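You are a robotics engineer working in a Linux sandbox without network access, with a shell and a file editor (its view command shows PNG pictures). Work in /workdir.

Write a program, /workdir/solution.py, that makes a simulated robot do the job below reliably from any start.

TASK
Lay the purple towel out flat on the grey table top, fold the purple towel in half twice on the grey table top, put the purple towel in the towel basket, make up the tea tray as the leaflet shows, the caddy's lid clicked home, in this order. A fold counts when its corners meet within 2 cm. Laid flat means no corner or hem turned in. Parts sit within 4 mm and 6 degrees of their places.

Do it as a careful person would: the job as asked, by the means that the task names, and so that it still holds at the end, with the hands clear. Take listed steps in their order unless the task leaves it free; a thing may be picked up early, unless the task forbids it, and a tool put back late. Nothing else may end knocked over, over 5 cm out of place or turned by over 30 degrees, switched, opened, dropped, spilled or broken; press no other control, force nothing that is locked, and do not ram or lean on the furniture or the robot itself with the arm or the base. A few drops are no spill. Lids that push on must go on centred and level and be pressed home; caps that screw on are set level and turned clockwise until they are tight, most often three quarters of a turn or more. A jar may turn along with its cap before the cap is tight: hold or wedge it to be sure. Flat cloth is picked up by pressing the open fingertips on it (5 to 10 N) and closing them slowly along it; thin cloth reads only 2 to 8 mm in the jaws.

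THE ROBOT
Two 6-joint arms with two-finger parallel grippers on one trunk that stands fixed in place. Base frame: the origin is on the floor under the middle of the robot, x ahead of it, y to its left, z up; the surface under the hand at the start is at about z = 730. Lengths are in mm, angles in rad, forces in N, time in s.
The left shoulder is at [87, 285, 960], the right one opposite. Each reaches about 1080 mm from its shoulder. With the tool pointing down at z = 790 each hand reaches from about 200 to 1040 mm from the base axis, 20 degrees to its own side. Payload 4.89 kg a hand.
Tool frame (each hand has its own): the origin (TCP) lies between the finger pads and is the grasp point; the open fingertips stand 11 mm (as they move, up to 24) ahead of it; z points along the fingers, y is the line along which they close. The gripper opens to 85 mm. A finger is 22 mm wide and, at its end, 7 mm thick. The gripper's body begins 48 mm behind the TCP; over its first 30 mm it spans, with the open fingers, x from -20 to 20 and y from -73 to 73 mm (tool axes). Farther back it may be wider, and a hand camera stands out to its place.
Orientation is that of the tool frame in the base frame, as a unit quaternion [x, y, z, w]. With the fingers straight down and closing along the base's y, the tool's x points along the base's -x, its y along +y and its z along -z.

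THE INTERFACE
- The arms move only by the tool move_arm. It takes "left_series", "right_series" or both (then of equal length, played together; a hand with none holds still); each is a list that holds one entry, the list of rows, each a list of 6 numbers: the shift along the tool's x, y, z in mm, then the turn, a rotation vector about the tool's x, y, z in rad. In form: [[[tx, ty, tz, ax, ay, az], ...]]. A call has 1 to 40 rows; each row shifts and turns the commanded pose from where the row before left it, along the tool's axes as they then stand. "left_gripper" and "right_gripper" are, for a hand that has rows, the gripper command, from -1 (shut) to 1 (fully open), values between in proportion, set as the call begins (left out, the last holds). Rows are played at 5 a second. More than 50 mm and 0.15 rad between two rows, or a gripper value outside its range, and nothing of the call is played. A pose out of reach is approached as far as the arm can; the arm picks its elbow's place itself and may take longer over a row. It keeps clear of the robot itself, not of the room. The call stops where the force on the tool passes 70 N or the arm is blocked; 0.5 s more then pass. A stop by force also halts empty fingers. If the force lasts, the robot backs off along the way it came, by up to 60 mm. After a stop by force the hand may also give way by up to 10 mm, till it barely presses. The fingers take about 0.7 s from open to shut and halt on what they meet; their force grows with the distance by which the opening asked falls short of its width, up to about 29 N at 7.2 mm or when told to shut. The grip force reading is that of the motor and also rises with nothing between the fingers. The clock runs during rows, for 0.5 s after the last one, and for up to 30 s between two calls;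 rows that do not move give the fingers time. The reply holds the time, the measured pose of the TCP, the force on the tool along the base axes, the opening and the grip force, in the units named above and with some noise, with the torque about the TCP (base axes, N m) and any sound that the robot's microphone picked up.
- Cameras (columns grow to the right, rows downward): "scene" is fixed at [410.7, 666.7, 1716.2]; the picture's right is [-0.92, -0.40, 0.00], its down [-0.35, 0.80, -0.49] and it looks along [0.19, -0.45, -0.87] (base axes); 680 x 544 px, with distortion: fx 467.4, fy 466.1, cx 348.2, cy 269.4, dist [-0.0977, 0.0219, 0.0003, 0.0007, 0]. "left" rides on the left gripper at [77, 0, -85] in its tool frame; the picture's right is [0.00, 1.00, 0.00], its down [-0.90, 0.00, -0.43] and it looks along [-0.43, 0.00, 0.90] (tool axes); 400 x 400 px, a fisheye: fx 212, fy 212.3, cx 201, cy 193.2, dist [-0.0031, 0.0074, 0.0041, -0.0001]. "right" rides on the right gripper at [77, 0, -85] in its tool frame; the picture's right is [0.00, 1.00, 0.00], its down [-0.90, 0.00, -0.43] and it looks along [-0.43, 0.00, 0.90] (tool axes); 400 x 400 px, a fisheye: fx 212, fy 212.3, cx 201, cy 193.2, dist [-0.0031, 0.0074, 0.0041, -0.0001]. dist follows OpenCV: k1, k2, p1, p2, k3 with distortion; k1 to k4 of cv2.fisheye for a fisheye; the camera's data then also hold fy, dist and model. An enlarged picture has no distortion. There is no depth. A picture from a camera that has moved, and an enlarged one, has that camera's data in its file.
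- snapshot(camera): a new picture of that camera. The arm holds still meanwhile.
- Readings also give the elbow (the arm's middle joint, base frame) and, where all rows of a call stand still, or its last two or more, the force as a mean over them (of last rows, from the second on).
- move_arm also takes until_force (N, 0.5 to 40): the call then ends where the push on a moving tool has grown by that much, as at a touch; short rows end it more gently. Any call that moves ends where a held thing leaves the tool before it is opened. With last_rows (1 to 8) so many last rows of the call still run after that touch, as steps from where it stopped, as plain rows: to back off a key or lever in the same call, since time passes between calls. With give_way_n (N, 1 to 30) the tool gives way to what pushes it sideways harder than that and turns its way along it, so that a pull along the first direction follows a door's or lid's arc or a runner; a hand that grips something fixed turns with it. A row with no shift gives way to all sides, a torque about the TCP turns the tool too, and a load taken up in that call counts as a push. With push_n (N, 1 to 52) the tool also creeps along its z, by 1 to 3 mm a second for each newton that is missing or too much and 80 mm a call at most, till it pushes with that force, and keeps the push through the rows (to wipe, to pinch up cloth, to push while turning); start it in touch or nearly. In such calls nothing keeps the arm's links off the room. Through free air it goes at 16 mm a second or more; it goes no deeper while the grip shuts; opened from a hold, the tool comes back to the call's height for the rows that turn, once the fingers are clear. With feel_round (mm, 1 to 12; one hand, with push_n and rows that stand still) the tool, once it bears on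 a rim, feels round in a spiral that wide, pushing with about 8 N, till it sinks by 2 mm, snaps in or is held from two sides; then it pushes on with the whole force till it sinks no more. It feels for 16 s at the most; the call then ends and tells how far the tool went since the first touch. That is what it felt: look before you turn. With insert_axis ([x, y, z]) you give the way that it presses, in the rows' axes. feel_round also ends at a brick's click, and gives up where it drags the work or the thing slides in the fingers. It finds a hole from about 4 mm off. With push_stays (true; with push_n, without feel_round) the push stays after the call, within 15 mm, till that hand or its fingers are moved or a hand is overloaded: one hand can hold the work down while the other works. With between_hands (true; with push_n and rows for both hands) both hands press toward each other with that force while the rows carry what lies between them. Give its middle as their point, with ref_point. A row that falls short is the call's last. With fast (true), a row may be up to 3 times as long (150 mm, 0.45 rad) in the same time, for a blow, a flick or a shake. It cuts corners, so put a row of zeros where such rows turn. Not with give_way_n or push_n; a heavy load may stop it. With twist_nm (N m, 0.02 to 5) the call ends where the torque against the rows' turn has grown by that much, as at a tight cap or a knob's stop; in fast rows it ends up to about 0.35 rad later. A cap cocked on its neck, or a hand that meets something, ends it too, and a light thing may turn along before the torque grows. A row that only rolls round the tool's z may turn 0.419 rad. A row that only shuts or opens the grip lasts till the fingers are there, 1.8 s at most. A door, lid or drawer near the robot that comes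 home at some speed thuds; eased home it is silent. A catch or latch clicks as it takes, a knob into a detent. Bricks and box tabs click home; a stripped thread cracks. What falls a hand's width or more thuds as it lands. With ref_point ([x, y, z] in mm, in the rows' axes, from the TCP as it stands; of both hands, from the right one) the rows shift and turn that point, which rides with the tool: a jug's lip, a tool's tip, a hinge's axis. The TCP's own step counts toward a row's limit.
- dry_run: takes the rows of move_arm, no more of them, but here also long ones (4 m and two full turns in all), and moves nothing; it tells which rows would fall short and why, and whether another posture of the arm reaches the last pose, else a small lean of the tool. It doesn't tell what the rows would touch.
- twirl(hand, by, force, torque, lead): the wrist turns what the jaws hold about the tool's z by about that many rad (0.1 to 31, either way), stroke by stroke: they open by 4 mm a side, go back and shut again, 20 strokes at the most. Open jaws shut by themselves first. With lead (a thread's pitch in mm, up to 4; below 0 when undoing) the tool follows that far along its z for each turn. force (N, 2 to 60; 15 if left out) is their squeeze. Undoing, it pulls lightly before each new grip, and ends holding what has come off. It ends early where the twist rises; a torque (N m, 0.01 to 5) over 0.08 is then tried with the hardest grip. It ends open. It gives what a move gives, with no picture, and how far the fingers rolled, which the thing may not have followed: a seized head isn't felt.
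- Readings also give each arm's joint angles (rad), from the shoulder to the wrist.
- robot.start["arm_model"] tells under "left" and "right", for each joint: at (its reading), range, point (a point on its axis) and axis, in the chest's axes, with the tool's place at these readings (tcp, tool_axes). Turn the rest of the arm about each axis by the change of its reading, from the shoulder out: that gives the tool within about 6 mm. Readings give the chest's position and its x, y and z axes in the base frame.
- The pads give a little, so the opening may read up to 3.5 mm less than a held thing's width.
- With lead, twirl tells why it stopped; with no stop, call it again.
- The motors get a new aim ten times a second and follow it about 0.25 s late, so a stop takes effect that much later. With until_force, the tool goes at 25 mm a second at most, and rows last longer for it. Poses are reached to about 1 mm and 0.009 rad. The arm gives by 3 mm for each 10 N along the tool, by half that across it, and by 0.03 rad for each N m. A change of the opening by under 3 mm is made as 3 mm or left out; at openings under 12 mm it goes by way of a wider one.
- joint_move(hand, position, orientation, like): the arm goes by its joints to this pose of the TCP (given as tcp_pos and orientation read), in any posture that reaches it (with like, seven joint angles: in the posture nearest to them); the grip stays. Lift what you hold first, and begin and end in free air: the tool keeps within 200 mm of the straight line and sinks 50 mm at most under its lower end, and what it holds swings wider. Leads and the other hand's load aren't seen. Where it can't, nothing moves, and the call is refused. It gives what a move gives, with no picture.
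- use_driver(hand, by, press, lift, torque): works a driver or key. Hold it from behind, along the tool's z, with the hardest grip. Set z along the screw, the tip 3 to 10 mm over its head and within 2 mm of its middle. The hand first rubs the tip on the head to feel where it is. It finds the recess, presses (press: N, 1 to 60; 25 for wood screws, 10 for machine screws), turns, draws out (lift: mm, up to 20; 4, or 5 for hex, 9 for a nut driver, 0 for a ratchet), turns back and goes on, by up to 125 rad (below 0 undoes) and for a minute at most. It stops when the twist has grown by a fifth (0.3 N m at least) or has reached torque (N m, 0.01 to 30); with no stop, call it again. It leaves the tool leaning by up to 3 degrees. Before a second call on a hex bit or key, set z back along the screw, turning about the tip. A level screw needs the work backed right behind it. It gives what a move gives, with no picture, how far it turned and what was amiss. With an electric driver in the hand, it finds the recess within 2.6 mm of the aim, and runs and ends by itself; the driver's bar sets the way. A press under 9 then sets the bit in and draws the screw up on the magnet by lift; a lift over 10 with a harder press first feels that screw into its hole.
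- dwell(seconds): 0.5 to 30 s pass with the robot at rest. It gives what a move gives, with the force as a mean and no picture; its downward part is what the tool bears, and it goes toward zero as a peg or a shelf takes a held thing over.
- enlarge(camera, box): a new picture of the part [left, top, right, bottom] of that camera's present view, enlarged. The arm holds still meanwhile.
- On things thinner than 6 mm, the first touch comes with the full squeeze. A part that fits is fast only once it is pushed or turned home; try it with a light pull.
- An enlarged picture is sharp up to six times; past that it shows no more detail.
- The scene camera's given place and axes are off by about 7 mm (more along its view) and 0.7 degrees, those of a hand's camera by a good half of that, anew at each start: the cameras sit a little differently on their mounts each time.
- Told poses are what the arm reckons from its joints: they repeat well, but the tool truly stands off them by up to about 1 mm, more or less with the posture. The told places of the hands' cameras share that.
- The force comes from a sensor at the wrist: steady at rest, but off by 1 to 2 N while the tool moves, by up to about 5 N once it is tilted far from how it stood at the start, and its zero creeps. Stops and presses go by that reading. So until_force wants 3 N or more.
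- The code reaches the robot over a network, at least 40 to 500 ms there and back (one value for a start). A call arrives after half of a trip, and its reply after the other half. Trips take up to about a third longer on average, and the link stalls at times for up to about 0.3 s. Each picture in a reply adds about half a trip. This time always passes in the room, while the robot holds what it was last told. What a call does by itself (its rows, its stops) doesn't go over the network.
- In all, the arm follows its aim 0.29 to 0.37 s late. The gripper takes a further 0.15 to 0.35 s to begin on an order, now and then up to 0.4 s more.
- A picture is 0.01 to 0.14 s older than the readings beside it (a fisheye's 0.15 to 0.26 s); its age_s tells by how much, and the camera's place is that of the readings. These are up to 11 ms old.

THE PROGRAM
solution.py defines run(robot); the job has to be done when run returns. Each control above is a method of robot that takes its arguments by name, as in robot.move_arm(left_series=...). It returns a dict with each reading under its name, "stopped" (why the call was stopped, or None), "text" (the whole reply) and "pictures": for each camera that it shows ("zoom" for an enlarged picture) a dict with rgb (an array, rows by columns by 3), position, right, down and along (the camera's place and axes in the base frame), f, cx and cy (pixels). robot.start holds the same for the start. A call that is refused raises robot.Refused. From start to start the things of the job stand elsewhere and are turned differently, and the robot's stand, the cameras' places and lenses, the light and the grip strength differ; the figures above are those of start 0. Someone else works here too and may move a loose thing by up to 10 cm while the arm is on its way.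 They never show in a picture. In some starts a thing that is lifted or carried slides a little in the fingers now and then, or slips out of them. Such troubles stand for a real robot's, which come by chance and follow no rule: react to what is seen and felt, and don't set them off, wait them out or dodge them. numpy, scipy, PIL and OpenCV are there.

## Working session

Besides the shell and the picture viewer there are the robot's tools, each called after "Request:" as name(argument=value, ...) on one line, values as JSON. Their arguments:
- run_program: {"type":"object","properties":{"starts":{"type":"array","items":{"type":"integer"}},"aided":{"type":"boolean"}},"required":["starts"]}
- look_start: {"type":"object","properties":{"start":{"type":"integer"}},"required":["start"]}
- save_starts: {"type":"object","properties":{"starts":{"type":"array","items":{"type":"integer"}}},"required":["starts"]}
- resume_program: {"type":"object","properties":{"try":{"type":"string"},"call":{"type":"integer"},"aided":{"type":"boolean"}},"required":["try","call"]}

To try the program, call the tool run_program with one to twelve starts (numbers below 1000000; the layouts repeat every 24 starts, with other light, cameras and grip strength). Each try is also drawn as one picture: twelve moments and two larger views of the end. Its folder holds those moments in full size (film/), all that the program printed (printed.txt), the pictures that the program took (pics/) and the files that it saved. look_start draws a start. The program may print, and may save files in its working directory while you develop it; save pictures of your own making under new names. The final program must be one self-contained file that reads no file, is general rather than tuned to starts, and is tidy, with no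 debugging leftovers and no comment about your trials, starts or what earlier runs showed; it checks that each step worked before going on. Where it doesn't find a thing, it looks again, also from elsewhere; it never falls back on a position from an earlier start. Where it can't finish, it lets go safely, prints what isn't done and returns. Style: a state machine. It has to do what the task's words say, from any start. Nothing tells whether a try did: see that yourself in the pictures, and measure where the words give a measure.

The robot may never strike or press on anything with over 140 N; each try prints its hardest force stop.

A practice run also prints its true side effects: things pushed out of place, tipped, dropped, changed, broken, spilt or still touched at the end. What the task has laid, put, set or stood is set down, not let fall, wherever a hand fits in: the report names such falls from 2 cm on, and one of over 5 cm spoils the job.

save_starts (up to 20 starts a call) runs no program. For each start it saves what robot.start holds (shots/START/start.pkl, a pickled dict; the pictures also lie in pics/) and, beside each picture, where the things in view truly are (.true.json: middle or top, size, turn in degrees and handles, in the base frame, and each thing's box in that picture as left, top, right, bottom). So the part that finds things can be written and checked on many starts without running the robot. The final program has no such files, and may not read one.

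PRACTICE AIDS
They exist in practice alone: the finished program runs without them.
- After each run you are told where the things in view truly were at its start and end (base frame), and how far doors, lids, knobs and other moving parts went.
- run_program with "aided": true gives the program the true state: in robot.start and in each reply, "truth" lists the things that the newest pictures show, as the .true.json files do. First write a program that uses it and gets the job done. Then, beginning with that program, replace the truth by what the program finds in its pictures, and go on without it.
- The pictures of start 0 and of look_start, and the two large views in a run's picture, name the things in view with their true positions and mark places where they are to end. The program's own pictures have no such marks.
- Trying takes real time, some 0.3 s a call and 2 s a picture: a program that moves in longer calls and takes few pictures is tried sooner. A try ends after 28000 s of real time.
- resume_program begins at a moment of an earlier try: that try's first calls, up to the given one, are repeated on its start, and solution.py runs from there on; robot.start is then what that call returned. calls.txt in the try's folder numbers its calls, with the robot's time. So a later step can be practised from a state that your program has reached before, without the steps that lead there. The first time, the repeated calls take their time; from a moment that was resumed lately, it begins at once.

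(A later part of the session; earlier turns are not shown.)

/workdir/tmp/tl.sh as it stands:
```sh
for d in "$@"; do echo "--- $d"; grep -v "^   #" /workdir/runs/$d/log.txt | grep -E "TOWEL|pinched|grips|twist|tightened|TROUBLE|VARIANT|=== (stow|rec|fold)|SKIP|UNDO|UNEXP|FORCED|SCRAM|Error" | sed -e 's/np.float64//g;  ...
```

Request:
run_program(starts=[229,230,231,232,233,234,235,236,237,238,239,240], aided=true)

```text
start 229: the program ran to its end; ended at 562 s after 254 calls; force stops 0; side effects: none; picture: runs/070_start229/film.png
truly, at the start (base frame, mm): purple towel middle [667.0, 43.0, 750.0], its own corners [[571.0, 95.0, 733.0], [622.0, -22.0, 733.0], [641.0, -74.0, 735.0], [786.0, 151.0, 739.0]], 33% lying open; grey table top top [858.0, -30.0, 730.0], turned -90.0 degrees; chaki basket top [757.0, -280.0, 734.0], turned -173.0 degrees; lacquer tea tray middle [610.0, 300.0, 740.0], turned -100.0 degrees; clay teapot middle [928.0, 424.0, 762.0], turned -177.0 degrees; tea strainer middle [784.0, 221.0, 749.0], turned 95.0 degrees; clay teapot lid middle [903.0, 271.0, 744.0], turned -76.0 degrees; copper caddy middle [568.0, -224.0, 762.0], turned 77.0 degrees; inner caddy lid middle [588.0, -421.0, 739.0], turned -154.0 degrees; celadon cup middle [894.0, 0.0, 758.0], turned -154.0 degrees; celadon cup middle [872.0, 127.0, 758.0], turned -162.0 degrees; wrapped sweet middle [852.0, -96.0, 738.0], turned 122.0 degrees; outer caddy lid middle [703.0, -507.0, 745.0], turned -84.0 degrees; towel basket middle [757.0, -280.0, 744.0], turned -173.0 degrees
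truly, at the end (base frame, mm): purple towel middle [761.0, -275.0, 746.0], its own corners [[692.0, -348.0, 742.0], [681.0, -341.0, 748.0], [696.0, -364.0, 750.0], [701.0, -358.0, 737.0]], 27% lying open; grey table top top [858.0, -30.0, 730.0], turned -90.0 degrees; chaki basket top [757.0, -280.0, 734.0], turned -173.0 degrees; lacquer tea tray middle [610.0, 370.0, 740.0], turned -99.0 degrees; clay teapot middle [928.0, 424.0, 762.0], turned -177.0 degrees; tea strainer middle [786.0, 299.0, 749.0], turned 96.0 degrees; clay teapot lid middle [903.0, 271.0, 744.0], turned -76.0 degrees; copper caddy middle [568.0, -224.0, 762.0], turned 77.0 degrees; inner caddy lid middle [588.0, -421.0, 739.0], turned -154.0 degrees; celadon cup middle [806.0, 399.0, 758.0], turned -134.0 degrees; celadon cup middle [805.0, 519.0, 758.0], turned -87.0 degrees; wrapped sweet middle [708.0, 578.0, 738.0], turned 122.0 degrees; outer caddy lid middle [703.0, -507.0, 745.0], turned -84.0 degrees
Trouble in 'make_room': the cup is not where it was.
Not done: teapot, strainer, teapot lid, caddy, inner lid, outer lid, cup, cup, sweet.

start 230: the program ran to its end; ended at 688 s after 272 calls; force stops 0; side effects: none; picture: runs/070_start230/film.png
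truly, at the start (base frame, mm): purple towel middle [680.0, 20.0, 749.0], its own corners [[588.0, 66.0, 733.0], [633.0, -39.0, 733.0], [658.0, -102.0, 738.0], [801.0, 130.0, 738.0]], 34% lying open; grey table top top [858.0, 20.0, 730.0], turned -90.0 degrees; chaki basket top [732.0, -281.0, 734.0], turned -94.0 degrees; lacquer tea tray middle [647.0, 299.0, 740.0], turned -86.0 degrees; clay teapot middle [944.0, 431.0, 762.0], turned -94.0 degrees; tea strainer middle [902.0, 167.0, 749.0], turned 145.0 degrees; clay teapot lid middle [855.0, 299.0, 744.0], turned 172.0 degrees; copper caddy middle [566.0, -146.0, 762.0], turned 71.0 degrees; inner caddy lid middle [540.0, -314.0, 739.0], turned -115.0 degrees; celadon cup middle [806.0, 211.0, 758.0], turned -98.0 degrees; celadon cup middle [841.0, -89.0, 758.0], turned -130.0 degrees; wrapped sweet middle [896.0, 46.0, 738.0], turned -79.0 degrees; outer caddy lid middle [559.0, -481.0, 745.0], turned -51.0 degrees; towel basket middle [732.0, -281.0, 744.0], turned -94.0 degrees
truly, at the end (base frame, mm): purple towel middle [737.0, -280.0, 746.0], its own corners [[654.0, -336.0, 739.0], [648.0, -336.0, 744.0], [650.0, -350.0, 754.0], [664.0, -349.0, 737.0]], 27% lying open; grey table top top [858.0, 20.0, 730.0], turned -90.0 degrees; chaki basket top [732.0, -281.0, 734.0], turned -94.0 degrees; lacquer tea tray middle [646.0, 360.0, 740.0], turned -86.0 degrees; clay teapot middle [944.0, 431.0, 762.0], turned -94.0 degrees; tea strainer middle [694.0, 571.0, 749.0], turned -174.0 degrees; clay teapot lid middle [855.0, 299.0, 744.0], turned 172.0 degrees; copper caddy middle [555.0, -211.0, 762.0], turned 61.0 degrees; inner caddy lid middle [540.0, -314.0, 739.0], turned -115.0 degrees; celadon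 cup middle [796.0, 472.0, 758.0], turned -88.0 degrees; celadon cup middle [795.0, 372.0, 758.0], turned -90.0 degrees; wrapped sweet middle [816.0, 612.0, 738.0], turned -81.0 degrees; outer caddy lid middle [559.0, -481.0, 745.0], turned -51.0 degrees
Trouble in 'make_room': the sweet is not properly between the fingers.
Not done: teapot, strainer, teapot lid, caddy, inner lid, outer lid, cup, cup, sweet.

start 231: the program ran to its end; ended at 516 s after 234 calls; force stops 0; side effects: none; picture: runs/070_start231/film.png
truly, at the start (base frame, mm): purple towel middle [630.0, -30.0, 749.0], its own corners [[538.0, 16.0, 733.0], [583.0, -89.0, 733.0], [608.0, -152.0, 738.0], [751.0, 80.0, 738.0]], 34% lying open; grey table top top [808.0, -30.0, 730.0], turned -90.0 degrees; chaki basket top [734.0, -364.0, 734.0], turned -86.0 degrees; lacquer tea tray middle [559.0, 310.0, 740.0], turned -99.0 degrees; clay teapot middle [817.0, 458.0, 762.0], turned -179.0 degrees; tea strainer middle [835.0, 76.0, 749.0], turned 29.0 degrees; clay teapot lid middle [963.0, 244.0, 744.0], turned 16.0 degrees; copper caddy middle [452.0, -132.0, 762.0], turned -86.0 degrees; inner caddy lid middle [554.0, -203.0, 739.0], turned 149.0 degrees; celadon cup middle [612.0, 122.0, 758.0], turned 31.0 degrees; celadon cup middle [790.0, 244.0, 758.0], turned 21.0 degrees; wrapped sweet middle [664.0, -198.0, 738.0], turned -19.0 degrees; outer caddy lid middle [563.0, -485.0, 745.0], turned -133.0 degrees; towel basket middle [734.0, -364.0, 744.0], turned -86.0 degrees; leaflet middle [1048.0, -166.0, 863.0], turned -85.0 degrees
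truly, at the end (base frame, mm): purple towel middle [666.0, -36.0, 742.0], its own corners [[769.0, -194.0, 741.0], [645.0, 14.0, 749.0], [702.0, 92.0, 733.0], [495.0, -67.0, 735.0]], 53% lying open; grey table top top [808.0, -30.0, 730.0], turned -90.0 degrees; chaki basket top [734.0, -364.0, 734.0], turned -86.0 degrees; lacquer tea tray middle [559.0, 310.0, 740.0], turned -99.0 degrees; clay teapot middle [817.0, 458.0, 762.0], turned -179.0 degrees; tea strainer middle [880.0, 167.0, 749.0], turned 39.0 degrees; clay teapot lid middle [963.0, 244.0, 744.0], turned 16.0 degrees; copper caddy middle [502.0, -296.0, 762.0], turned -87.0 degrees; inner caddy lid middle [721.0, 367.0, 739.0], turned -161.0 degrees; celadon cup middle [700.0, 207.0, 758.0], turned 40.0 degrees; celadon cup middle [790.0, 244.0, 758.0], turned 21.0 degrees; wrapped sweet middle [882.0, 326.0, 738.0], turned -20.0 degrees; outer caddy lid middle [563.0, -485.0, 745.0], turned -133.0 degrees
Not done: teapot, strainer, teapot lid, caddy, inner lid, outer lid, cup, cup, sweet.

start 232: the program ran to its end; ended at 621 s after 235 calls; force stops 0; side effects: none; picture: runs/070_start232/film.png
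truly, at the start (base frame, mm): purple towel middle [730.0, 70.0, 749.0], its own corners [[638.0, 116.0, 733.0], [683.0, 11.0, 733.0], [708.0, -52.0, 738.0], [851.0, 180.0, 738.0]], 34% lying open; chaki basket top [832.0, -266.0, 734.0], turned 176.0 degrees; lacquer tea tray middle [694.0, 457.0, 740.0], turned -103.0 degrees; clay teapot middle [991.0, 541.0, 762.0], turned 178.0 degrees; tea strainer middle [912.0, 262.0, 749.0], turned -177.0 degrees; clay teapot lid middle [1065.0, 277.0, 744.0], turned -20.0 degrees; copper caddy middle [659.0, -288.0, 762.0], turned -125.0 degrees; inner caddy lid middle [588.0, 97.0, 739.0], turned -56.0 degrees; celadon cup middle [906.0, 115.0, 758.0], turned -178.0 degrees; celadon cup middle [813.0, 251.0, 758.0], turned 174.0 degrees; wrapped sweet middle [954.0, 16.0, 738.0], turned -71.0 degrees; outer caddy lid middle [657.0, -427.0, 745.0], turned 70.0 degrees; towel basket middle [832.0, -266.0, 744.0], turned 176.0 degrees
truly, at the end (base frame, mm): purple towel middle [836.0, -264.0, 747.0], its own corners [[752.0, -325.0, 741.0], [747.0, -326.0, 750.0], [759.0, -339.0, 758.0], [762.0, -328.0, 737.0]], 26% lying open; grey table top top [908.0, 70.0, 730.0], turned -90.0 degrees; chaki basket top [832.0, -266.0, 734.0], turned 176.0 degrees; lacquer tea tray middle [694.0, 457.0, 740.0], turned -103.0 degrees; clay teapot middle [991.0, 541.0, 762.0], turned 178.0 degrees; tea strainer middle [860.0, 353.0, 749.0], turned -177.0 degrees; clay teapot lid middle [1065.0, 277.0, 744.0], turned -20.0 degrees; copper caddy middle [659.0, -288.0, 762.0], turned -125.0 degrees; inner caddy lid middle [596.0, -188.0, 739.0], turned -76.0 degrees; celadon cup middle [940.0, 413.0, 758.0], turned -158.0 degrees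; celadon cup middle [859.0, 473.0, 758.0], turned -176.0 degrees; wrapped sweet middle [859.0, 630.0, 738.0], turned -71.0 degrees; outer caddy lid middle [657.0, -427.0, 745.0], turned 70.0 degrees
Not done: teapot, strainer, teapot lid, caddy, inner lid, outer lid, cup, cup, sweet.

start 233: the program ran to its end; ended at 559 s after 236 calls; force stops 0; side effects: none; picture: runs/070_start233/film.png
truly, at the start (base frame, mm): purple towel middle [683.0, 85.0, 750.0], its own corners [[591.0, 130.0, 734.0], [637.0, 24.0, 733.0], [657.0, -40.0, 735.0], [801.0, 196.0, 737.0]], 35% lying open; grey table top top [858.0, 70.0, 730.0], turned -90.0 degrees; chaki basket top [756.0, -315.0, 734.0], turned -68.0 degrees; lacquer tea tray middle [611.0, 453.0, 740.0], turned 100.0 degrees; clay teapot middle [924.0, 448.0, 762.0], turned -174.0 degrees; tea strainer middle [935.0, -36.0, 749.0], turned -124.0 degrees; clay teapot lid middle [881.0, 242.0, 744.0], turned 150.0 degrees; copper caddy middle [567.0, -113.0, 762.0], turned -172.0 degrees; inner caddy lid middle [816.0, -57.0, 739.0], turned 71.0 degrees; celadon cup middle [782.0, 365.0, 758.0], turned 133.0 degrees; celadon cup middle [675.0, 196.0, 758.0], turned 58.0 degrees; wrapped sweet middle [920.0, 155.0, 738.0], turned -9.0 degrees; outer caddy lid middle [543.0, -296.0, 745.0], turned -83.0 degrees; towel basket middle [756.0, -315.0, 744.0], turned -68.0 degrees
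truly, at the end (base frame, mm): purple towel middle [716.0, 155.0, 736.0], its own corners [[527.0, 80.0, 733.0], [818.0, -29.0, 747.0], [703.0, 250.0, 742.0], [683.0, 343.0, 759.0]], 72% lying open; grey table top top [858.0, 70.0, 730.0], turned -90.0 degrees; chaki basket top [756.0, -315.0, 734.0], turned -68.0 degrees; lacquer tea tray middle [611.0, 453.0, 740.0], turned 100.0 degrees; clay teapot middle [924.0, 448.0, 762.0], turned -174.0 degrees; tea strainer middle [935.0, -36.0, 749.0], turned -124.0 degrees; clay teapot lid middle [950.0, 229.0, 745.0], turned 144.0 degrees; copper caddy middle [567.0, -113.0, 762.0], turned -172.0 degrees; inner caddy lid middle [523.0, -199.0, 739.0], turned 71.0 degrees; celadon cup middle [782.0, 365.0, 758.0], turned 133.0 degrees; celadon cup middle [784.0, 501.0, 758.0], turned 167.0 degrees; wrapped sweet middle [682.0, -139.0, 738.0], turned -9.0 degrees; outer caddy lid middle [543.0, -296.0, 745.0], turned -83.0 degrees
Trouble in 'make_room': the teapot lid is not properly between the fingers.
Not done: teapot, strainer, teapot lid, caddy, inner lid, outer lid, cup, cup, sweet.

start 234: the program ran to its end; ended at 744 s after 298 calls; force stops 0; side effects: none; picture: runs/070_start234/film.png
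truly, at the start (base frame, mm): purple towel middle [635.0, 7.0, 750.0], its own corners [[542.0, 54.0, 733.0], [580.0, -61.0, 733.0], [611.0, -112.0, 737.0], [753.0, 111.0, 738.0]], 30% lying open; grey table top top [808.0, -30.0, 730.0], turned -90.0 degrees; chaki basket top [807.0, -325.0, 734.0], turned 110.0 degrees; lacquer tea tray middle [561.0, 337.0, 740.0], turned -92.0 degrees; clay teapot middle [841.0, 436.0, 762.0], turned -118.0 degrees; tea strainer middle [736.0, 225.0, 749.0], turned 24.0 degrees; clay teapot lid middle [932.0, 240.0, 744.0], turned -100.0 degrees; copper caddy middle [610.0, -447.0, 762.0], turned -4.0 degrees; inner caddy lid middle [611.0, -555.0, 739.0], turned 28.0 degrees; celadon cup middle [852.0, 114.0, 758.0], turned -69.0 degrees; celadon cup middle [878.0, -118.0, 758.0], turned 14.0 degrees; wrapped sweet middle [858.0, 15.0, 738.0], turned 174.0 degrees; outer caddy lid middle [526.0, -185.0, 745.0], turned 109.0 degrees; towel basket middle [807.0, -325.0, 744.0], turned 110.0 degrees
truly, at the end (base frame, mm): purple towel middle [809.0, -321.0, 746.0], its own corners [[714.0, -284.0, 737.0], [712.0, -291.0, 759.0], [713.0, -273.0, 746.0], [712.0, -275.0, 740.0]], 27% lying open; grey table top top [808.0, -30.0, 730.0], turned -90.0 degrees; chaki basket top [807.0, -325.0, 734.0], turned 110.0 degrees; lacquer tea tray middle [561.0, 337.0, 740.0], turned -92.0 degrees; clay teapot middle [841.0, 436.0, 762.0], turned -118.0 degrees; tea strainer middle [743.0, 264.0, 749.0], turned 24.0 degrees; clay teapot lid middle [932.0, 240.0, 744.0], turned -100.0 degrees; copper caddy middle [610.0, -447.0, 762.0], turned -4.0 degrees; inner caddy lid middle [611.0, -555.0, 739.0], turned 28.0 degrees; celadon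 cup middle [841.0, 285.0, 758.0], turned -59.0 degrees; celadon cup middle [878.0, -118.0, 758.0], turned 14.0 degrees; wrapped sweet middle [701.0, 543.0, 738.0], turned 174.0 degrees; outer caddy lid middle [502.0, -256.0, 745.0], turned 110.0 degrees
Not done: teapot, strainer, teapot lid, caddy, inner lid, outer lid, cup, cup, sweet.

start 235: the program ran to its end; ended at 923 s after 408 calls; force stops 0; side effects: none; picture: runs/070_start235/film.png
truly, at the start (base frame, mm): purple towel middle [734.0, 128.0, 750.0], its own corners [[633.0, 157.0, 733.0], [696.0, 59.0, 733.0], [738.0, -3.0, 733.0], [831.0, 257.0, 738.0]], 37% lying open; grey table top top [908.0, 70.0, 730.0], turned -90.0 degrees; chaki basket top [807.0, -300.0, 734.0], turned -64.0 degrees; lacquer tea tray middle [684.0, 488.0, 740.0], turned 86.0 degrees; clay teapot middle [968.0, 476.0, 762.0], turned -114.0 degrees; tea strainer middle [859.0, 313.0, 749.0], turned -28.0 degrees; clay teapot lid middle [956.0, 302.0, 744.0], turned -11.0 degrees; copper caddy middle [555.0, -107.0, 762.0], turned 114.0 degrees; inner caddy lid middle [660.0, -81.0, 739.0], turned -42.0 degrees; celadon cup middle [918.0, -48.0, 758.0], turned 13.0 degrees; celadon cup middle [910.0, 158.0, 758.0], turned -70.0 degrees; wrapped sweet middle [826.0, -54.0, 738.0], turned 38.0 degrees; outer caddy lid middle [602.0, -312.0, 745.0], turned 128.0 degrees; towel basket middle [807.0, -300.0, 744.0], turned -64.0 degrees
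truly, at the end (base frame, mm): purple towel middle [809.0, -301.0, 747.0], its own corners [[716.0, -275.0, 737.0], [710.0, -279.0, 766.0], [705.0, -266.0, 751.0], [708.0, -266.0, 744.0]], 26% lying open; grey table top top [908.0, 70.0, 730.0], turned -90.0 degrees; chaki basket top [807.0, -300.0, 734.0], turned -64.0 degrees; lacquer tea tray middle [684.0, 488.0, 740.0], turned 86.0 degrees; clay teapot middle [968.0, 476.0, 762.0], turned -114.0 degrees; tea strainer middle [836.0, 342.0, 749.0], turned -29.0 degrees; clay teapot lid middle [956.0, 302.0, 744.0], turned -11.0 degrees; copper caddy middle [676.0, 302.0, 762.0], turned 143.0 degrees; inner caddy lid middle [574.0, 301.0, 739.0], turned -12.0 degrees; celadon cup middle [613.0, -199.0, 758.0], turned 4.0 degrees; celadon cup middle [836.0, 440.0, 758.0], turned -41.0 degrees; wrapped sweet middle [975.0, -161.0, 740.0], turned 56.0 degrees; outer caddy lid middle [602.0, -312.0, 745.0], turned 128.0 degrees
Trouble in 'make_room': the strainer has slid in the fingers.
Trouble in 'make_room': stopped in row 6 (right hand): the held thing left the tool; the commanded pose is now the measured one.
Not done: teapot, strainer, teapot lid, caddy, inner lid, outer lid, cup, cup, sweet.

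start 236: the program ran to its end; ended at 491 s after 214 calls; force stops 0; side effects: none; picture: runs/070_start236/film.png
truly, at the start (base frame, mm): purple towel middle [667.0, 140.0, 750.0], its own corners [[571.0, 178.0, 734.0], [628.0, 77.0, 733.0], [641.0, 22.0, 737.0], [775.0, 261.0, 738.0]], 33% lying open; grey table top top [858.0, 70.0, 730.0], turned -90.0 degrees; chaki basket top [754.0, -297.0, 734.0], turned -87.0 degrees; lacquer tea tray middle [599.0, 419.0, 740.0], turned -97.0 degrees; clay teapot middle [865.0, 537.0, 762.0], turned 54.0 degrees; tea strainer middle [905.0, 348.0, 749.0], turned 17.0 degrees; clay teapot lid middle [946.0, 204.0, 744.0], turned -127.0 degrees; copper caddy middle [534.0, 32.0, 762.0], turned -106.0 degrees; inner caddy lid middle [539.0, -306.0, 739.0], turned -121.0 degrees; celadon cup middle [996.0, 338.0, 758.0], turned 179.0 degrees; celadon cup middle [850.0, -119.0, 758.0], turned 93.0 degrees; wrapped sweet middle [856.0, 108.0, 738.0], turned -73.0 degrees; outer caddy lid middle [650.0, -465.0, 745.0], turned 102.0 degrees; towel basket middle [754.0, -297.0, 744.0], turned -87.0 degrees
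truly, at the end (base frame, mm): purple towel middle [760.0, -294.0, 746.0], its own corners [[684.0, -370.0, 741.0], [681.0, -370.0, 752.0], [700.0, -378.0, 757.0], [692.0, -368.0, 737.0]], 26% lying open; grey table top top [858.0, 70.0, 730.0], turned -90.0 degrees; chaki basket top [754.0, -297.0, 734.0], turned -87.0 degrees; lacquer tea tray middle [599.0, 419.0, 740.0], turned -97.0 degrees; clay teapot middle [865.0, 537.0, 762.0], turned 54.0 degrees; tea strainer middle [905.0, 348.0, 749.0], turned 17.0 degrees; clay teapot lid middle [946.0, 204.0, 744.0], turned -127.0 degrees; copper caddy middle [550.0, 641.0, 762.0], turned -36.0 degrees; inner caddy lid middle [539.0, -306.0, 739.0], turned -121.0 degrees; celadon cup middle [996.0, 338.0, 758.0], turned 179.0 degrees; celadon cup middle [870.0, 260.0, 758.0], turned 123.0 degrees; wrapped sweet middle [790.0, 401.0, 738.0], turned -74.0 degrees; outer caddy lid middle [569.0, -401.0, 745.0], turned 152.0 degrees
Not done: teapot, strainer, teapot lid, caddy, inner lid, outer lid, cup, cup, sweet.

start 237: the program ran to its end; ended at 804 s after 297 calls; force stops 0; side effects: none; picture: runs/070_start237/film.png
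truly, at the start (base frame, mm): purple towel middle [676.0, 28.0, 748.0], its own corners [[593.0, 69.0, 733.0], [619.0, -22.0, 733.0], [629.0, -77.0, 735.0], [806.0, 113.0, 737.0]], 35% lying open; grey table top top [858.0, 20.0, 730.0], turned -90.0 degrees; chaki basket top [829.0, -357.0, 734.0], turned 19.0 degrees; lacquer tea tray middle [683.0, 387.0, 740.0], turned 84.0 degrees; clay teapot middle [873.0, 443.0, 762.0], turned 14.0 degrees; tea strainer middle [930.0, 99.0, 749.0], turned 135.0 degrees; clay teapot lid middle [830.0, 187.0, 744.0], turned -67.0 degrees; copper caddy middle [546.0, 11.0, 762.0], turned 92.0 degrees; inner caddy lid middle [575.0, -184.0, 739.0], turned -60.0 degrees; celadon cup middle [921.0, -136.0, 758.0], turned -60.0 degrees; celadon cup middle [607.0, 136.0, 758.0], turned 16.0 degrees; wrapped sweet middle [702.0, -166.0, 738.0], turned -95.0 degrees; outer caddy lid middle [635.0, -451.0, 745.0], turned 146.0 degrees; towel basket middle [829.0, -357.0, 744.0], turned 19.0 degrees
truly, at the end (base frame, mm): purple towel middle [705.0, 53.0, 742.0], its own corners [[823.0, 200.0, 741.0], [585.0, 58.0, 734.0], [832.0, -91.0, 744.0], [571.0, 45.0, 755.0]], 44% lying open; grey table top top [858.0, 20.0, 730.0], turned -90.0 degrees; chaki basket top [829.0, -357.0, 734.0], turned 19.0 degrees; lacquer tea tray middle [683.0, 387.0, 740.0], turned 84.0 degrees; clay teapot middle [873.0, 443.0, 762.0], turned 14.0 degrees; tea strainer middle [930.0, 99.0, 749.0], turned 135.0 degrees; clay teapot lid middle [850.0, 316.0, 745.0], turned -67.0 degrees; copper caddy middle [553.0, -285.0, 762.0], turned 60.0 degrees; inner caddy lid middle [575.0, -184.0, 739.0], turned -60.0 degrees; celadon cup middle [921.0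, -136.0, 758.0], turned -60.0 degrees; celadon cup middle [550.0, 577.0, 758.0], turned 105.0 degrees; wrapped sweet middle [810.0, 595.0, 738.0], turned -95.0 degrees; outer caddy lid middle [635.0, -451.0, 745.0], turned 146.0 degrees
Trouble in 'spread': stopped in row 5 (right hand): the held thing left the tool; the commanded pose is now the measured one.
Not done: teapot, strainer, teapot lid, caddy, inner lid, outer lid, cup, cup, sweet.

start 238: the program ran to its end; ended at 1029 s after 404 calls; force stops 0; side effects: none; picture: runs/070_start238/film.png
truly, at the start (base frame, mm): purple towel middle [736.0, 167.0, 750.0], its own corners [[647.0, 222.0, 734.0], [686.0, 112.0, 733.0], [697.0, 50.0, 736.0], [868.0, 253.0, 738.0]], 35% lying open; grey table top top [908.0, 120.0, 730.0], turned -90.0 degrees; chaki basket top [864.0, -251.0, 734.0], turned -84.0 degrees; lacquer tea tray middle [645.0, 476.0, 740.0], turned 104.0 degrees; clay teapot middle [936.0, 499.0, 762.0], turned 110.0 degrees; tea strainer middle [956.0, 371.0, 749.0], turned -105.0 degrees; clay teapot lid middle [920.0, 170.0, 744.0], turned -36.0 degrees; copper caddy middle [616.0, -86.0, 762.0], turned 8.0 degrees; inner caddy lid middle [723.0, -84.0, 739.0], turned 85.0 degrees; celadon cup middle [958.0, 74.0, 758.0], turned -173.0 degrees; celadon cup middle [800.0, 274.0, 758.0], turned -50.0 degrees; wrapped sweet middle [885.0, -45.0, 738.0], turned -7.0 degrees; outer caddy lid middle [651.0, -248.0, 745.0], turned -122.0 degrees
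truly, at the end (base frame, mm): purple towel middle [859.0, -242.0, 746.0], its own corners [[791.0, -322.0, 753.0], [805.0, -336.0, 754.0], [797.0, -330.0, 737.0], [789.0, -318.0, 745.0]], 27% lying open; grey table top top [908.0, 120.0, 730.0], turned -90.0 degrees; chaki basket top [864.0, -251.0, 734.0], turned -84.0 degrees; lacquer tea tray middle [645.0, 476.0, 740.0], turned 104.0 degrees; clay teapot middle [936.0, 499.0, 762.0], turned 110.0 degrees; tea strainer middle [956.0, 371.0, 749.0], turned -105.0 degrees; clay teapot lid middle [816.0, 448.0, 745.0], turned -27.0 degrees; copper caddy middle [614.0, 707.0, 762.0], turned 82.0 degrees; inner caddy lid middle [596.0, -173.0, 739.0], turned 105.0 degrees; celadon cup middle [816.0, 648.0, 758.0], turned -133.0 degrees; celadon cup middle [835.0, 347.0, 758.0], turned 36.0 degrees; wrapped sweet middle [677.0, -351.0, 738.0], turned -3.0 degrees; outer caddy lid middle [651.0, -248.0, 745.0], turned -122.0 degrees
Trouble in 'make_room': stopped in row 6 (left hand): the held thing left the tool; the commanded pose is now the measured one.
Trouble in 'make_room': the sweet is not where it was.
Not done: teapot, strainer, teapot lid, caddy, inner lid, outer lid, cup, cup, sweet.

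start 239: the program ran to its end; ended at 555 s after 219 calls; force stops 0; side effects: none; picture: runs/070_start239/film.png
truly, at the start (base frame, mm): purple towel middle [730.0, 120.0, 749.0], its own corners [[638.0, 166.0, 733.0], [683.0, 61.0, 733.0], [708.0, -2.0, 738.0], [851.0, 230.0, 738.0]], 34% lying open; grey table top top [908.0, 120.0, 730.0], turned -90.0 degrees; chaki basket top [855.0, -184.0, 734.0], turned 98.0 degrees; lacquer tea tray middle [663.0, 445.0, 740.0], turned -90.0 degrees; clay teapot middle [936.0, 548.0, 762.0], turned 32.0 degrees; tea strainer middle [706.0, 258.0, 749.0], turned 107.0 degrees; clay teapot lid middle [901.0, 372.0, 744.0], turned -30.0 degrees; copper caddy middle [599.0, -279.0, 762.0], turned 121.0 degrees; inner caddy lid middle [660.0, -73.0, 739.0], turned 6.0 degrees; celadon cup middle [979.0, 119.0, 758.0], turned 75.0 degrees; celadon cup middle [896.0, 17.0, 758.0], turned 102.0 degrees; wrapped sweet middle [890.0, 174.0, 738.0], turned 95.0 degrees; outer caddy lid middle [642.0, -162.0, 745.0], turned -13.0 degrees; towel basket middle [855.0, -184.0, 744.0], turned 98.0 degrees
truly, at the end (base frame, mm): purple towel middle [852.0, -182.0, 746.0], its own corners [[784.0, -267.0, 737.0], [786.0, -270.0, 745.0], [791.0, -269.0, 761.0], [798.0, -264.0, 737.0]], 26% lying open; grey table top top [908.0, 120.0, 730.0], turned -90.0 degrees; chaki basket top [855.0, -184.0, 734.0], turned 98.0 degrees; lacquer tea tray middle [663.0, 445.0, 740.0], turned -90.0 degrees; clay teapot middle [936.0, 548.0, 762.0], turned 32.0 degrees; tea strainer middle [823.0, 434.0, 749.0], turned 157.0 degrees; clay teapot lid middle [901.0, 372.0, 744.0], turned -30.0 degrees; copper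 caddy middle [599.0, -279.0, 762.0], turned 121.0 degrees; inner caddy lid middle [682.0, -246.0, 739.0], turned -5.0 degrees; celadon cup middle [979.0, 119.0, 758.0], turned 75.0 degrees; celadon cup middle [822.0, 592.0, 758.0], turned 142.0 degrees; wrapped sweet middle [782.0, 692.0, 738.0], turned 95.0 degrees; outer caddy lid middle [642.0, -162.0, 745.0], turned -13.0 degrees
Not done: teapot, strainer, teapot lid, caddy, inner lid, outer lid, cup, cup, sweet.

start 240: the program ran to its end; ended at 701 s after 312 calls; force stops 0; side effects: none; picture: runs/070_start240/film.png
truly, at the start (base frame, mm): purple towel middle [640.0, 118.0, 750.0], its own corners [[547.0, 155.0, 733.0], [594.0, 54.0, 733.0], [617.0, -7.0, 737.0], [751.0, 234.0, 737.0]], 33% lying open; grey table top top [808.0, 120.0, 730.0], turned -90.0 degrees; chaki basket top [744.0, -138.0, 734.0], turned -80.0 degrees; lacquer tea tray middle [549.0, 460.0, 740.0], turned -88.0 degrees; clay teapot middle [832.0, 549.0, 762.0], turned -153.0 degrees; tea strainer middle [750.0, 355.0, 749.0], turned 81.0 degrees; clay teapot lid middle [857.0, 325.0, 744.0], turned 142.0 degrees; copper caddy middle [562.0, -104.0, 762.0], turned 134.0 degrees; inner caddy lid middle [529.0, -214.0, 739.0], turned -130.0 degrees; celadon cup middle [875.0, 202.0, 758.0], turned 117.0 degrees; celadon cup middle [608.0, 270.0, 758.0], turned -65.0 degrees; wrapped sweet middle [497.0, 12.0, 738.0], turned -25.0 degrees; outer caddy lid middle [499.0, -420.0, 745.0], turned -76.0 degrees; towel basket middle [744.0, -138.0, 744.0], turned -80.0 degrees
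truly, at the end (base frame, mm): purple towel middle [747.0, -144.0, 746.0], its own corners [[663.0, -87.0, 756.0], [666.0, -91.0, 737.0], [663.0, -78.0, 737.0], [661.0, -75.0, 743.0]], 26% lying open; grey table top top [808.0, 120.0, 730.0], turned -90.0 degrees; chaki basket top [744.0, -138.0, 734.0], turned -80.0 degrees; lacquer tea tray middle [549.0, 500.0, 740.0], turned -88.0 degrees; clay teapot middle [832.0, 549.0, 762.0], turned -153.0 degrees; tea strainer middle [721.0, 448.0, 749.0], turned 89.0 degrees; clay teapot lid middle [863.0, 409.0, 745.0], turned 152.0 degrees; copper caddy middle [562.0, -104.0, 762.0], turned 134.0 degrees; inner caddy lid middle [529.0, -214.0, 739.0], turned -130.0 degrees; celadon cup middle [875.0, 202.0, 758.0], turned 117.0 degrees; celadon cup middle [723.0, 649.0, 758.0], turned -38.0 degrees; wrapped sweet middle [502.0, -311.0, 738.0], turned -26.0 degrees; outer caddy lid middle [499.0, -420.0, 745.0], turned -76.0 degrees
Not done: teapot, strainer, teapot lid, caddy, inner lid, outer lid, cup, cup, sweet.
```

```bash
cd /workdir; for s in 231 233 237; do bash tmp/tl.sh 070_start$s | cut -c1-200; done; cd tmp;  python3 fs.py '070_*'
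```

```text
--- 070_start231
TOWEL folds 0 BAD spread 273 [[538, 16], [583, -89], [608, -152], [751, 80]] 0.3 788.0
 * grips {'left': ([736.4, 57.6, 756.5, -37.5]), 'right': ([ 624.1, -130.7, 756.5, -37.6])}
 * pinched [(4.8, 30.9), (4.0, 30.5)]
TOWEL folds 0 ok spread 443 [[466, 130], [440, -187], [753, -207], [776, 100]] 1.0 742.0
 * hem grips {'left': (([462.5, 111.5]), -94.5), 'right': (([ 440., -166.]), 85.4)}
 * pinched [(4.4, 30.6), (4.4, 31.0)]
TOWEL folds 0 ok spread 443 [[778, 109, 743], [786, -202], [471, -209], [468, 107]] 1.0 743.0
=== fold_first call 163 real 495
 * tightened [(3.6, 7.8)] [(2.9, 30.9)]
PEEK ["pinched", [[759.0, 108.0, 749.0], [764.0, -201.0, 744.0], [481.0, -213.0, 735.0], [471.0, 102.0, 738.0]], {"left": [753.6, 91.5, 732.0], "right
TOWEL folds 1 BAD spread 325 [[475, 116], [553, -169, 745], [471, -209], [473, 103]] 0.5 763.0
 * grips {'left': ([507.7, 81.7, 756.5, 40.2])}
 * pinched [(4.0, 30.9)]
 * twist 135
TOWEL folds 0 BAD spread 373 [[765, -205], [663, 20], [496, 53, 745], [549, -113]] 0.4 766.0
 * grips {'left': ([488.3, 28.8, 756.5, -9.3]), 'right': ([ 746.5, -185.8, 756.5, 47. ])}
 * pinched [(4.4, 30.8), (4.4, 30.9)]
TOWEL folds 0 BAD spread 293 [[772, -193], [660, 22], [784, 89], [523, -38]] 0.4 772.0
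 * grips {'left': ([730.1, 101.3, 756.5, 14.6]), 'right': ([ 751. , -175.3, 756.5, 47. ])}
 * pinched [(4.4, 30.9), (4.8, 30.8)]
TOWEL folds 0 BAD spread 302 [[769, -194, 741], [645, 14, 749], [702, 92], [495, -67]] 0.5 773.0
SKIP towel
--- 070_start233
 * TROUBLE make_room the teapot lid is not properly between the fingers 
=== recover call 55 real 231
TOWEL folds 0 BAD spread 276 [[591, 130], [637, 24], [657, -40], [801, 196]] 0.3 791.0
 * grips {'left': ([789.3, 170.6, 756.5, -29.3]), 'right': ([670.2, -18.7, 756.5, -31.9])}
 * pinched [(4.9, 32.8), (4.6, 32.4)]
TOWEL folds 0 ok spread 439 [[508, 296], [498, -21], [811, -22], [819, 277]] 1.0 740.0
 * hem grips {'left': (([505.5, 273. ]), -90.8), 'right': (([499.5, -4.5]), 89.1)}
 * pinched [(4.6, 32.9), (4.6, 32.5)]
TOWEL folds 0 ok spread 443 [[824, 285, 742], [828, -26], [512, -30], [512, 283]] 1.0 742.0
=== fold_first call 165 real 519
 * tightened [(6.1, 3.9)] [(4.2, 32.9)]
PEEK ["pinched", [[803.0, 284.0, 746.0], [805.0, -25.0, 744.0], [520.0, -31.0, 737.0], [518.0, 283.0, 734.0]], {"left": [798.7, 263.2, 732.6], "right"
TOWEL folds 1 BAD spread 316 [[552, 285, 778], [586, -20, 746], [505, -27], [530, 285]] 0.4 778.0
 * grips {'right': ([541.5, 6.4, 756.5, -46.3])}
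 * pinched [(6.5, 11.5)]
 * twist 135
TOWEL folds 0 BAD spread 262 [[689, 119], [748, 13, 775], [584, 132, 750], [556, 192]] 0.4 782.0
 * grips {'left': ([658.2, 219.5, 756.5, -32.1]), 'right': ([772.9, -1.1, 756.5, 65.2])}
 * pinched [(7.2, 28.7), (8.7, 30.7)]
TOWEL folds 0 BAD spread 431 [[549, 51], [822, -67, 753], [704, 217, 742], [677, 339]] 0.7 759.0
 * grips {'left': ([804. , 253.2, 756.5, -54. ]), 'right': ([815.6, -52.1, 756.5, 28.5])}
 * pinched [(7.2, 23.4), (7.6, 19.5)]
TOWEL folds 0 BAD spread 396 [[527, 80], [818, -29, 747], [703, 250, 742], [683, 343, 759]] 0.7 759.0
SKIP towel
--- 070_start237
TOWEL folds 0 BAD spread 260 [[593, 69], [619, -22], [629, -77], [806, 113]] 0.3 782.0
 * grips {'left': ([781. , 99.8, 756.5, -63.2]), 'right': ([652.7, -67.4, 756.5, -59.7])}
 * pinched [(4.4, 34.1), (8.4, 33.8)]
TOWEL folds 0 BAD spread 424 [[508, 219], [538, -96], [827, -61], [821, 199]] 0.8 757.0
 * hem grips {'left': (([507. , 195.5]), -83.9), 'right': (([531., -76.]), 96.0)}
 * tightened [(5.2, 7.5)] [(5.2, 8.0)]
 * pinched [(5.2, 7.9), (4.4, 33.9)]
TOWEL folds 0 ok spread 443 [[824, 228, 743], [834, -82], [518, -92], [515, 224, 740]] 0.9 743.0
=== fold_first call 152 real 507
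 * tightened [(6.0, 3.4)] [(4.0, 34.0)]
PEEK ["pinched", [[805.0, 225.0, 747.0], [811.0, -81.0, 745.0], [525.0, -94.0, 733.0], [521.0, 223.0, 740.0]], {"left": [796.6, 208.5, 733.1], "right"
TOWEL folds 1 BAD spread 319 [[511, 229], [598, -54, 745], [508, -90], [520, 223]] 0.4 762.0
 * grips {'left': ([545.6, 194.3, 756.5, 43.3])}
 * pinched [(5.6, 6.7)]
TOWEL folds 0 BAD spread 316 [[511, 235, 741], [589, -24, 747], [509, -81], [511, 235]] 0.4 763.0
 * hem grips {'left': (([508.2, 217.2]), -90.0), 'right': (([506.7, -61.8]), 90.0)}
 * pinched [(7.2, 29.5), (4.0, 34.1)]
TOWEL folds 0 BAD spread 307 [[842, 226], [628, 60], [824, -80, 742], [830, 223, 745]] 0.4 760.0
 * grips {'right': ([789.9, -47.8, 756.5, 47. ])}
 * pinched [(0.0, 27.5)]
TOWEL folds 0 BAD spread 311 [[842, 226], [628, 60], [826, -85, 741], [829, 224, 745]] 0.5 762.0
 * grips {'left': ([816.6, 202.3, 756.5, -43.5]), 'right': ([805. , -60.2, 756.5, 39.2])}
 * tightened [(3.6, 3.6)] [(3.6, 3.5)]
 * tightened [(3.6, 3.5)] [(3.6, 3.2)]
 * pinched [(6.8, 23.0), (1.6, 34.0)]
TOWEL folds 0 BAD spread 299 [[851, 219], [631, 64], [831, -79], [841, 216]] 0.4 763.0
 * grips {'left': ([724.3, 214. , 756.5, 44.5]), 'right': ([804.3, -55.3, 756.5, 44.1])}
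 * pinched [(4.0, 33.7), (3.6, 7.9)]
 * TROUBLE spread stopped in row 5 (right hand): the held thing left the tool; the commanded pose is now the measured one 
=== recover call 236 real 869
TOWEL folds 0 BAD spread 297 [[777, 260, 744], [631, 62], [830, -21], [732, 259, 752]] 0.4 769.0
 * grips {'right': ([807. , -5.5, 756.5, 54.7])}
 * pinched [(0.0, 27.3)]
TOWEL folds 0 BAD spread 302 [[778, 260, 743], [631, 61], [838, -24], [732, 259, 752]] 0.4 769.0
 * hem grips {'left': (([784.8, 244.2]), -78.4), 'right': (([834.2, -3.2]), 101.5)}
 * pinched [(5.6, 21.9), (4.4, 33.7)]
TOWEL folds 0 BAD spread 296 [[823, 200, 741], [585, 58], [832, -91, 744], [571, 45, 755]] 0.4 766.0
SKIP towel
70_start229 flat rot -0 sides [316. 316. 308. 310.]
      fold_first ok FL-NL [15.  7.] FR-NR [16.  7.] max 17
      fold_second ok FL [17.  9.] FR [22. 15.] NR [ 4. -2.] spread 27 z [ 3.  9. 16. 23.]
      turn_pad ok FL [16.  7.] FR [23. 13.] NR [ 3. -3.] spread 26 z [ 3.  9. 16. 22.]
      stow ok FL [11.  8.] FR [19. 18.] NR [-6.  5.] spread 27 z [ 7. 12. 18. 20.]
70_start230 flat rot -3 sides [316. 314. 301. 311.]
70_start230 flat rot -0 sides [314. 315. 306. 309.]
      fold_first ok FL-NL [16. 10.] FR-NR [ 6. 13.] max 19
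      fold_second ok FL [17. 10.] FR [11. 12.] NR [2. 7.] spread 20 z [ 3.  8. 15. 27.]
      turn_pad ok FL [16. 10.] FR [11. 12.] NR [3. 6.] spread 19 z [ 3.  8. 15. 26.]
      stow ok FL [12. 12.] FR [11. 18.] NR [-3. 14.] spread 21 z [ 7.  9. 14. 24.]
70_start231 flat rot -5 sides [318. 314. 308. 311.]
70_start231 flat rot 1 sides [316. 315. 311. 310.]
      fold_first BAD FL-NL [ 2. 13.] FR-NR [82. 39.] max 91
70_start232 flat rot -1 sides [315. 317. 314. 311.]
      fold_first ok FL-NL [13.  3.] FR-NR [3. 6.] max 13
      fold_second ok FL [12.  4.] FR [6. 8.] NR [ 1. -9.] spread 18 z [ 3.  9. 19. 24.]
      turn_pad ok FL [13.  4.] FR [8. 6.] NR [  3. -10.] spread 18 z [ 3.  9. 19. 24.]
      stow ok FL [ 2. 10.] FR [ 1. 15.] NR [-11.   2.] spread 18 z [ 7. 11. 20. 28.]
70_start233 flat rot -2 sides [317. 313. 299. 312.]
70_start233 flat rot 0 sides [313. 316. 311. 312.]
      fold_first BAD FL-NL [22.  0.] FR-NR [81.  7.] max 81
70_start234 flat rot 1 sides [317. 315. 307. 311.]
      fold_first ok FL-NL [54.  4.] FR-NR [69.  8.] max 70
      fold_second ok FL [56.  9.] FR [38.  7.] NR [ -3. -16.] spread 64 z [ 3. 20. 22. 20.]
      turn_pad BAD FL [56.  9.] FR [38.  6.] NR [  0. -16.] spread 61 z [ 3. 19. 22. 16.]
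70_start234 flat rot -1 sides [319. 312. 302. 314.]
      fold_first ok FL-NL [3. 6.] FR-NR [-1.  9.] max 9
      fold_second ok FL [2. 8.] FR [3. 8.] NR [ 3. -7.] spread 15 z [ 3. 11. 17. 27.]
      turn_pad ok FL [3. 7.] FR [3. 7.] NR [ 1. -9.] spread 16 z [ 3. 10. 17. 26.]
      stow ok FL [2. 9.] FR [ 3. 11.] NR [-5. -6.] spread 18 z [ 7. 10. 16. 29.]
70_start235 flat rot 1 sides [316. 313. 309. 314.]
      fold_first ok FL-NL [2. 6.] FR-NR [-9. 11.] max 14
      fold_second ok FL [1. 8.] FR [-2.  9.] NR [ 5. -9.] spread 19 z [ 3. 12. 18. 36.]
      turn_pad ok FL [-1.  8.] FR [-2.  8.] NR [ 4. -9.] spread 19 z [ 3. 12. 18. 35.]
      stow ok FL [-3. 12.] FR [-6. 13.] NR [-7. -1.] spread 14 z [ 7. 14. 21. 36.]
70_start236 flat rot -1 sides [318. 312. 310. 317.]
70_start236 flat rot -0 sides [317. 314. 308. 312.]
      fold_first ok FL-NL [6. 0.] FR-NR [2. 6.] max 6
      fold_second ok FL [7. 0.] FR [4. 5.] NR [  1. -19.] spread 24 z [ 3. 10. 20. 21.]
      turn_pad ok FL [7. 1.] FR [4. 4.] NR [  0. -19.] spread 23 z [ 3. 10. 20. 21.]
      stow ok FL [-2.  8.] FR [-1. 11.] NR [-10.  -8.] spread 21 z [ 7. 11. 22. 27.]
70_start237 flat rot 1 sides [316. 316. 310. 309.]
      fold_first BAD FL-NL [-9.  6.] FR-NR [90. 35.] max 97
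70_start238 flat rot -1 sides [318. 314. 313. 314.]
70_start238 flat rot -0 sides [317. 315. 309. 312.]
      fold_first BAD FL-NL [12. 12.] FR-NR [90. 43.] max 99
70_start238 flat rot 2 sides [318. 306. 313. 316.]
      fold_first ok FL-NL [12.  4.] FR-NR [12. 12.] max 17
      fold_second ok FL [14.  4.] FR [ 7. -1.] NR [-3. -8.] spread 21 z [ 3. 10. 17. 24.]
      turn_pad ok FL [15.  4.] FR [ 8. -2.] NR [ -3. -10.] spread 23 z [ 3. 10. 17. 24.]
      stow ok FL [13.  6.] FR [9. 5.] NR [-7. -7.] spread 24 z [ 7. 15. 23. 24.]
70_start239 flat rot -0 sides [315. 317. 310. 310.]
      fold_first ok FL-NL [4. 8.] FR-NR [-3. 10.] max 10
      fold_second ok FL [2. 7.] FR [-4.  3.] NR [ 2. -5.] spread 12 z [ 3.  9. 17. 30.]
      turn_pad ok FL [3. 7.] FR [-4.  2.] NR [ 3. -5.] spread 13 z [ 3.  9. 16. 29.]
      stow ok FL [-1. 14.] FR [-4. 13.] NR [-4.  8.] spread 14 z [ 7.  7. 15. 31.]
70_start240 flat rot -2 sides [317. 313. 302. 312.]
70_start240 flat rot -0 sides [314. 315. 311. 310.]
      fold_first BAD FL-NL [-7.  2.] FR-NR [85. 34.] max 92
70_start240 flat rot 0 sides [317. 315. 312. 314.]
      fold_first ok FL-NL [4. 6.] FR-NR [-10.   8.] max 13
      fold_second ok FL [4. 6.] FR [2. 8.] NR [ 7. -5.] spread 14 z [ 3.  9. 14. 22.]
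      turn_pad ok FL [5. 7.] FR [4. 9.] NR [ 7. -6.] spread 15 z [ 3.  9. 14. 22.]
      stow ok FL [-1. 13.] FR [-3. 17.] NR [-2.  4.] spread 17 z [ 7.  7. 13. 26.]
fold_first 15 mean [10.  6. 34. 17.] sd [14.  4. 41. 13.]
fold_second 10 mean [13.  7.  9.  7.  2. -7.] sd [15.  3. 12.  4.  3.  7.]
turn_pad 10 mean [13.  6.  9.  7.  2. -8.] sd [15.  2. 12.  4.  3.  7.]
stow 9 mean [ 4. 10.  3. 13. -6.  1.] sd [6. 3. 8. 4. 3. 7.]
```

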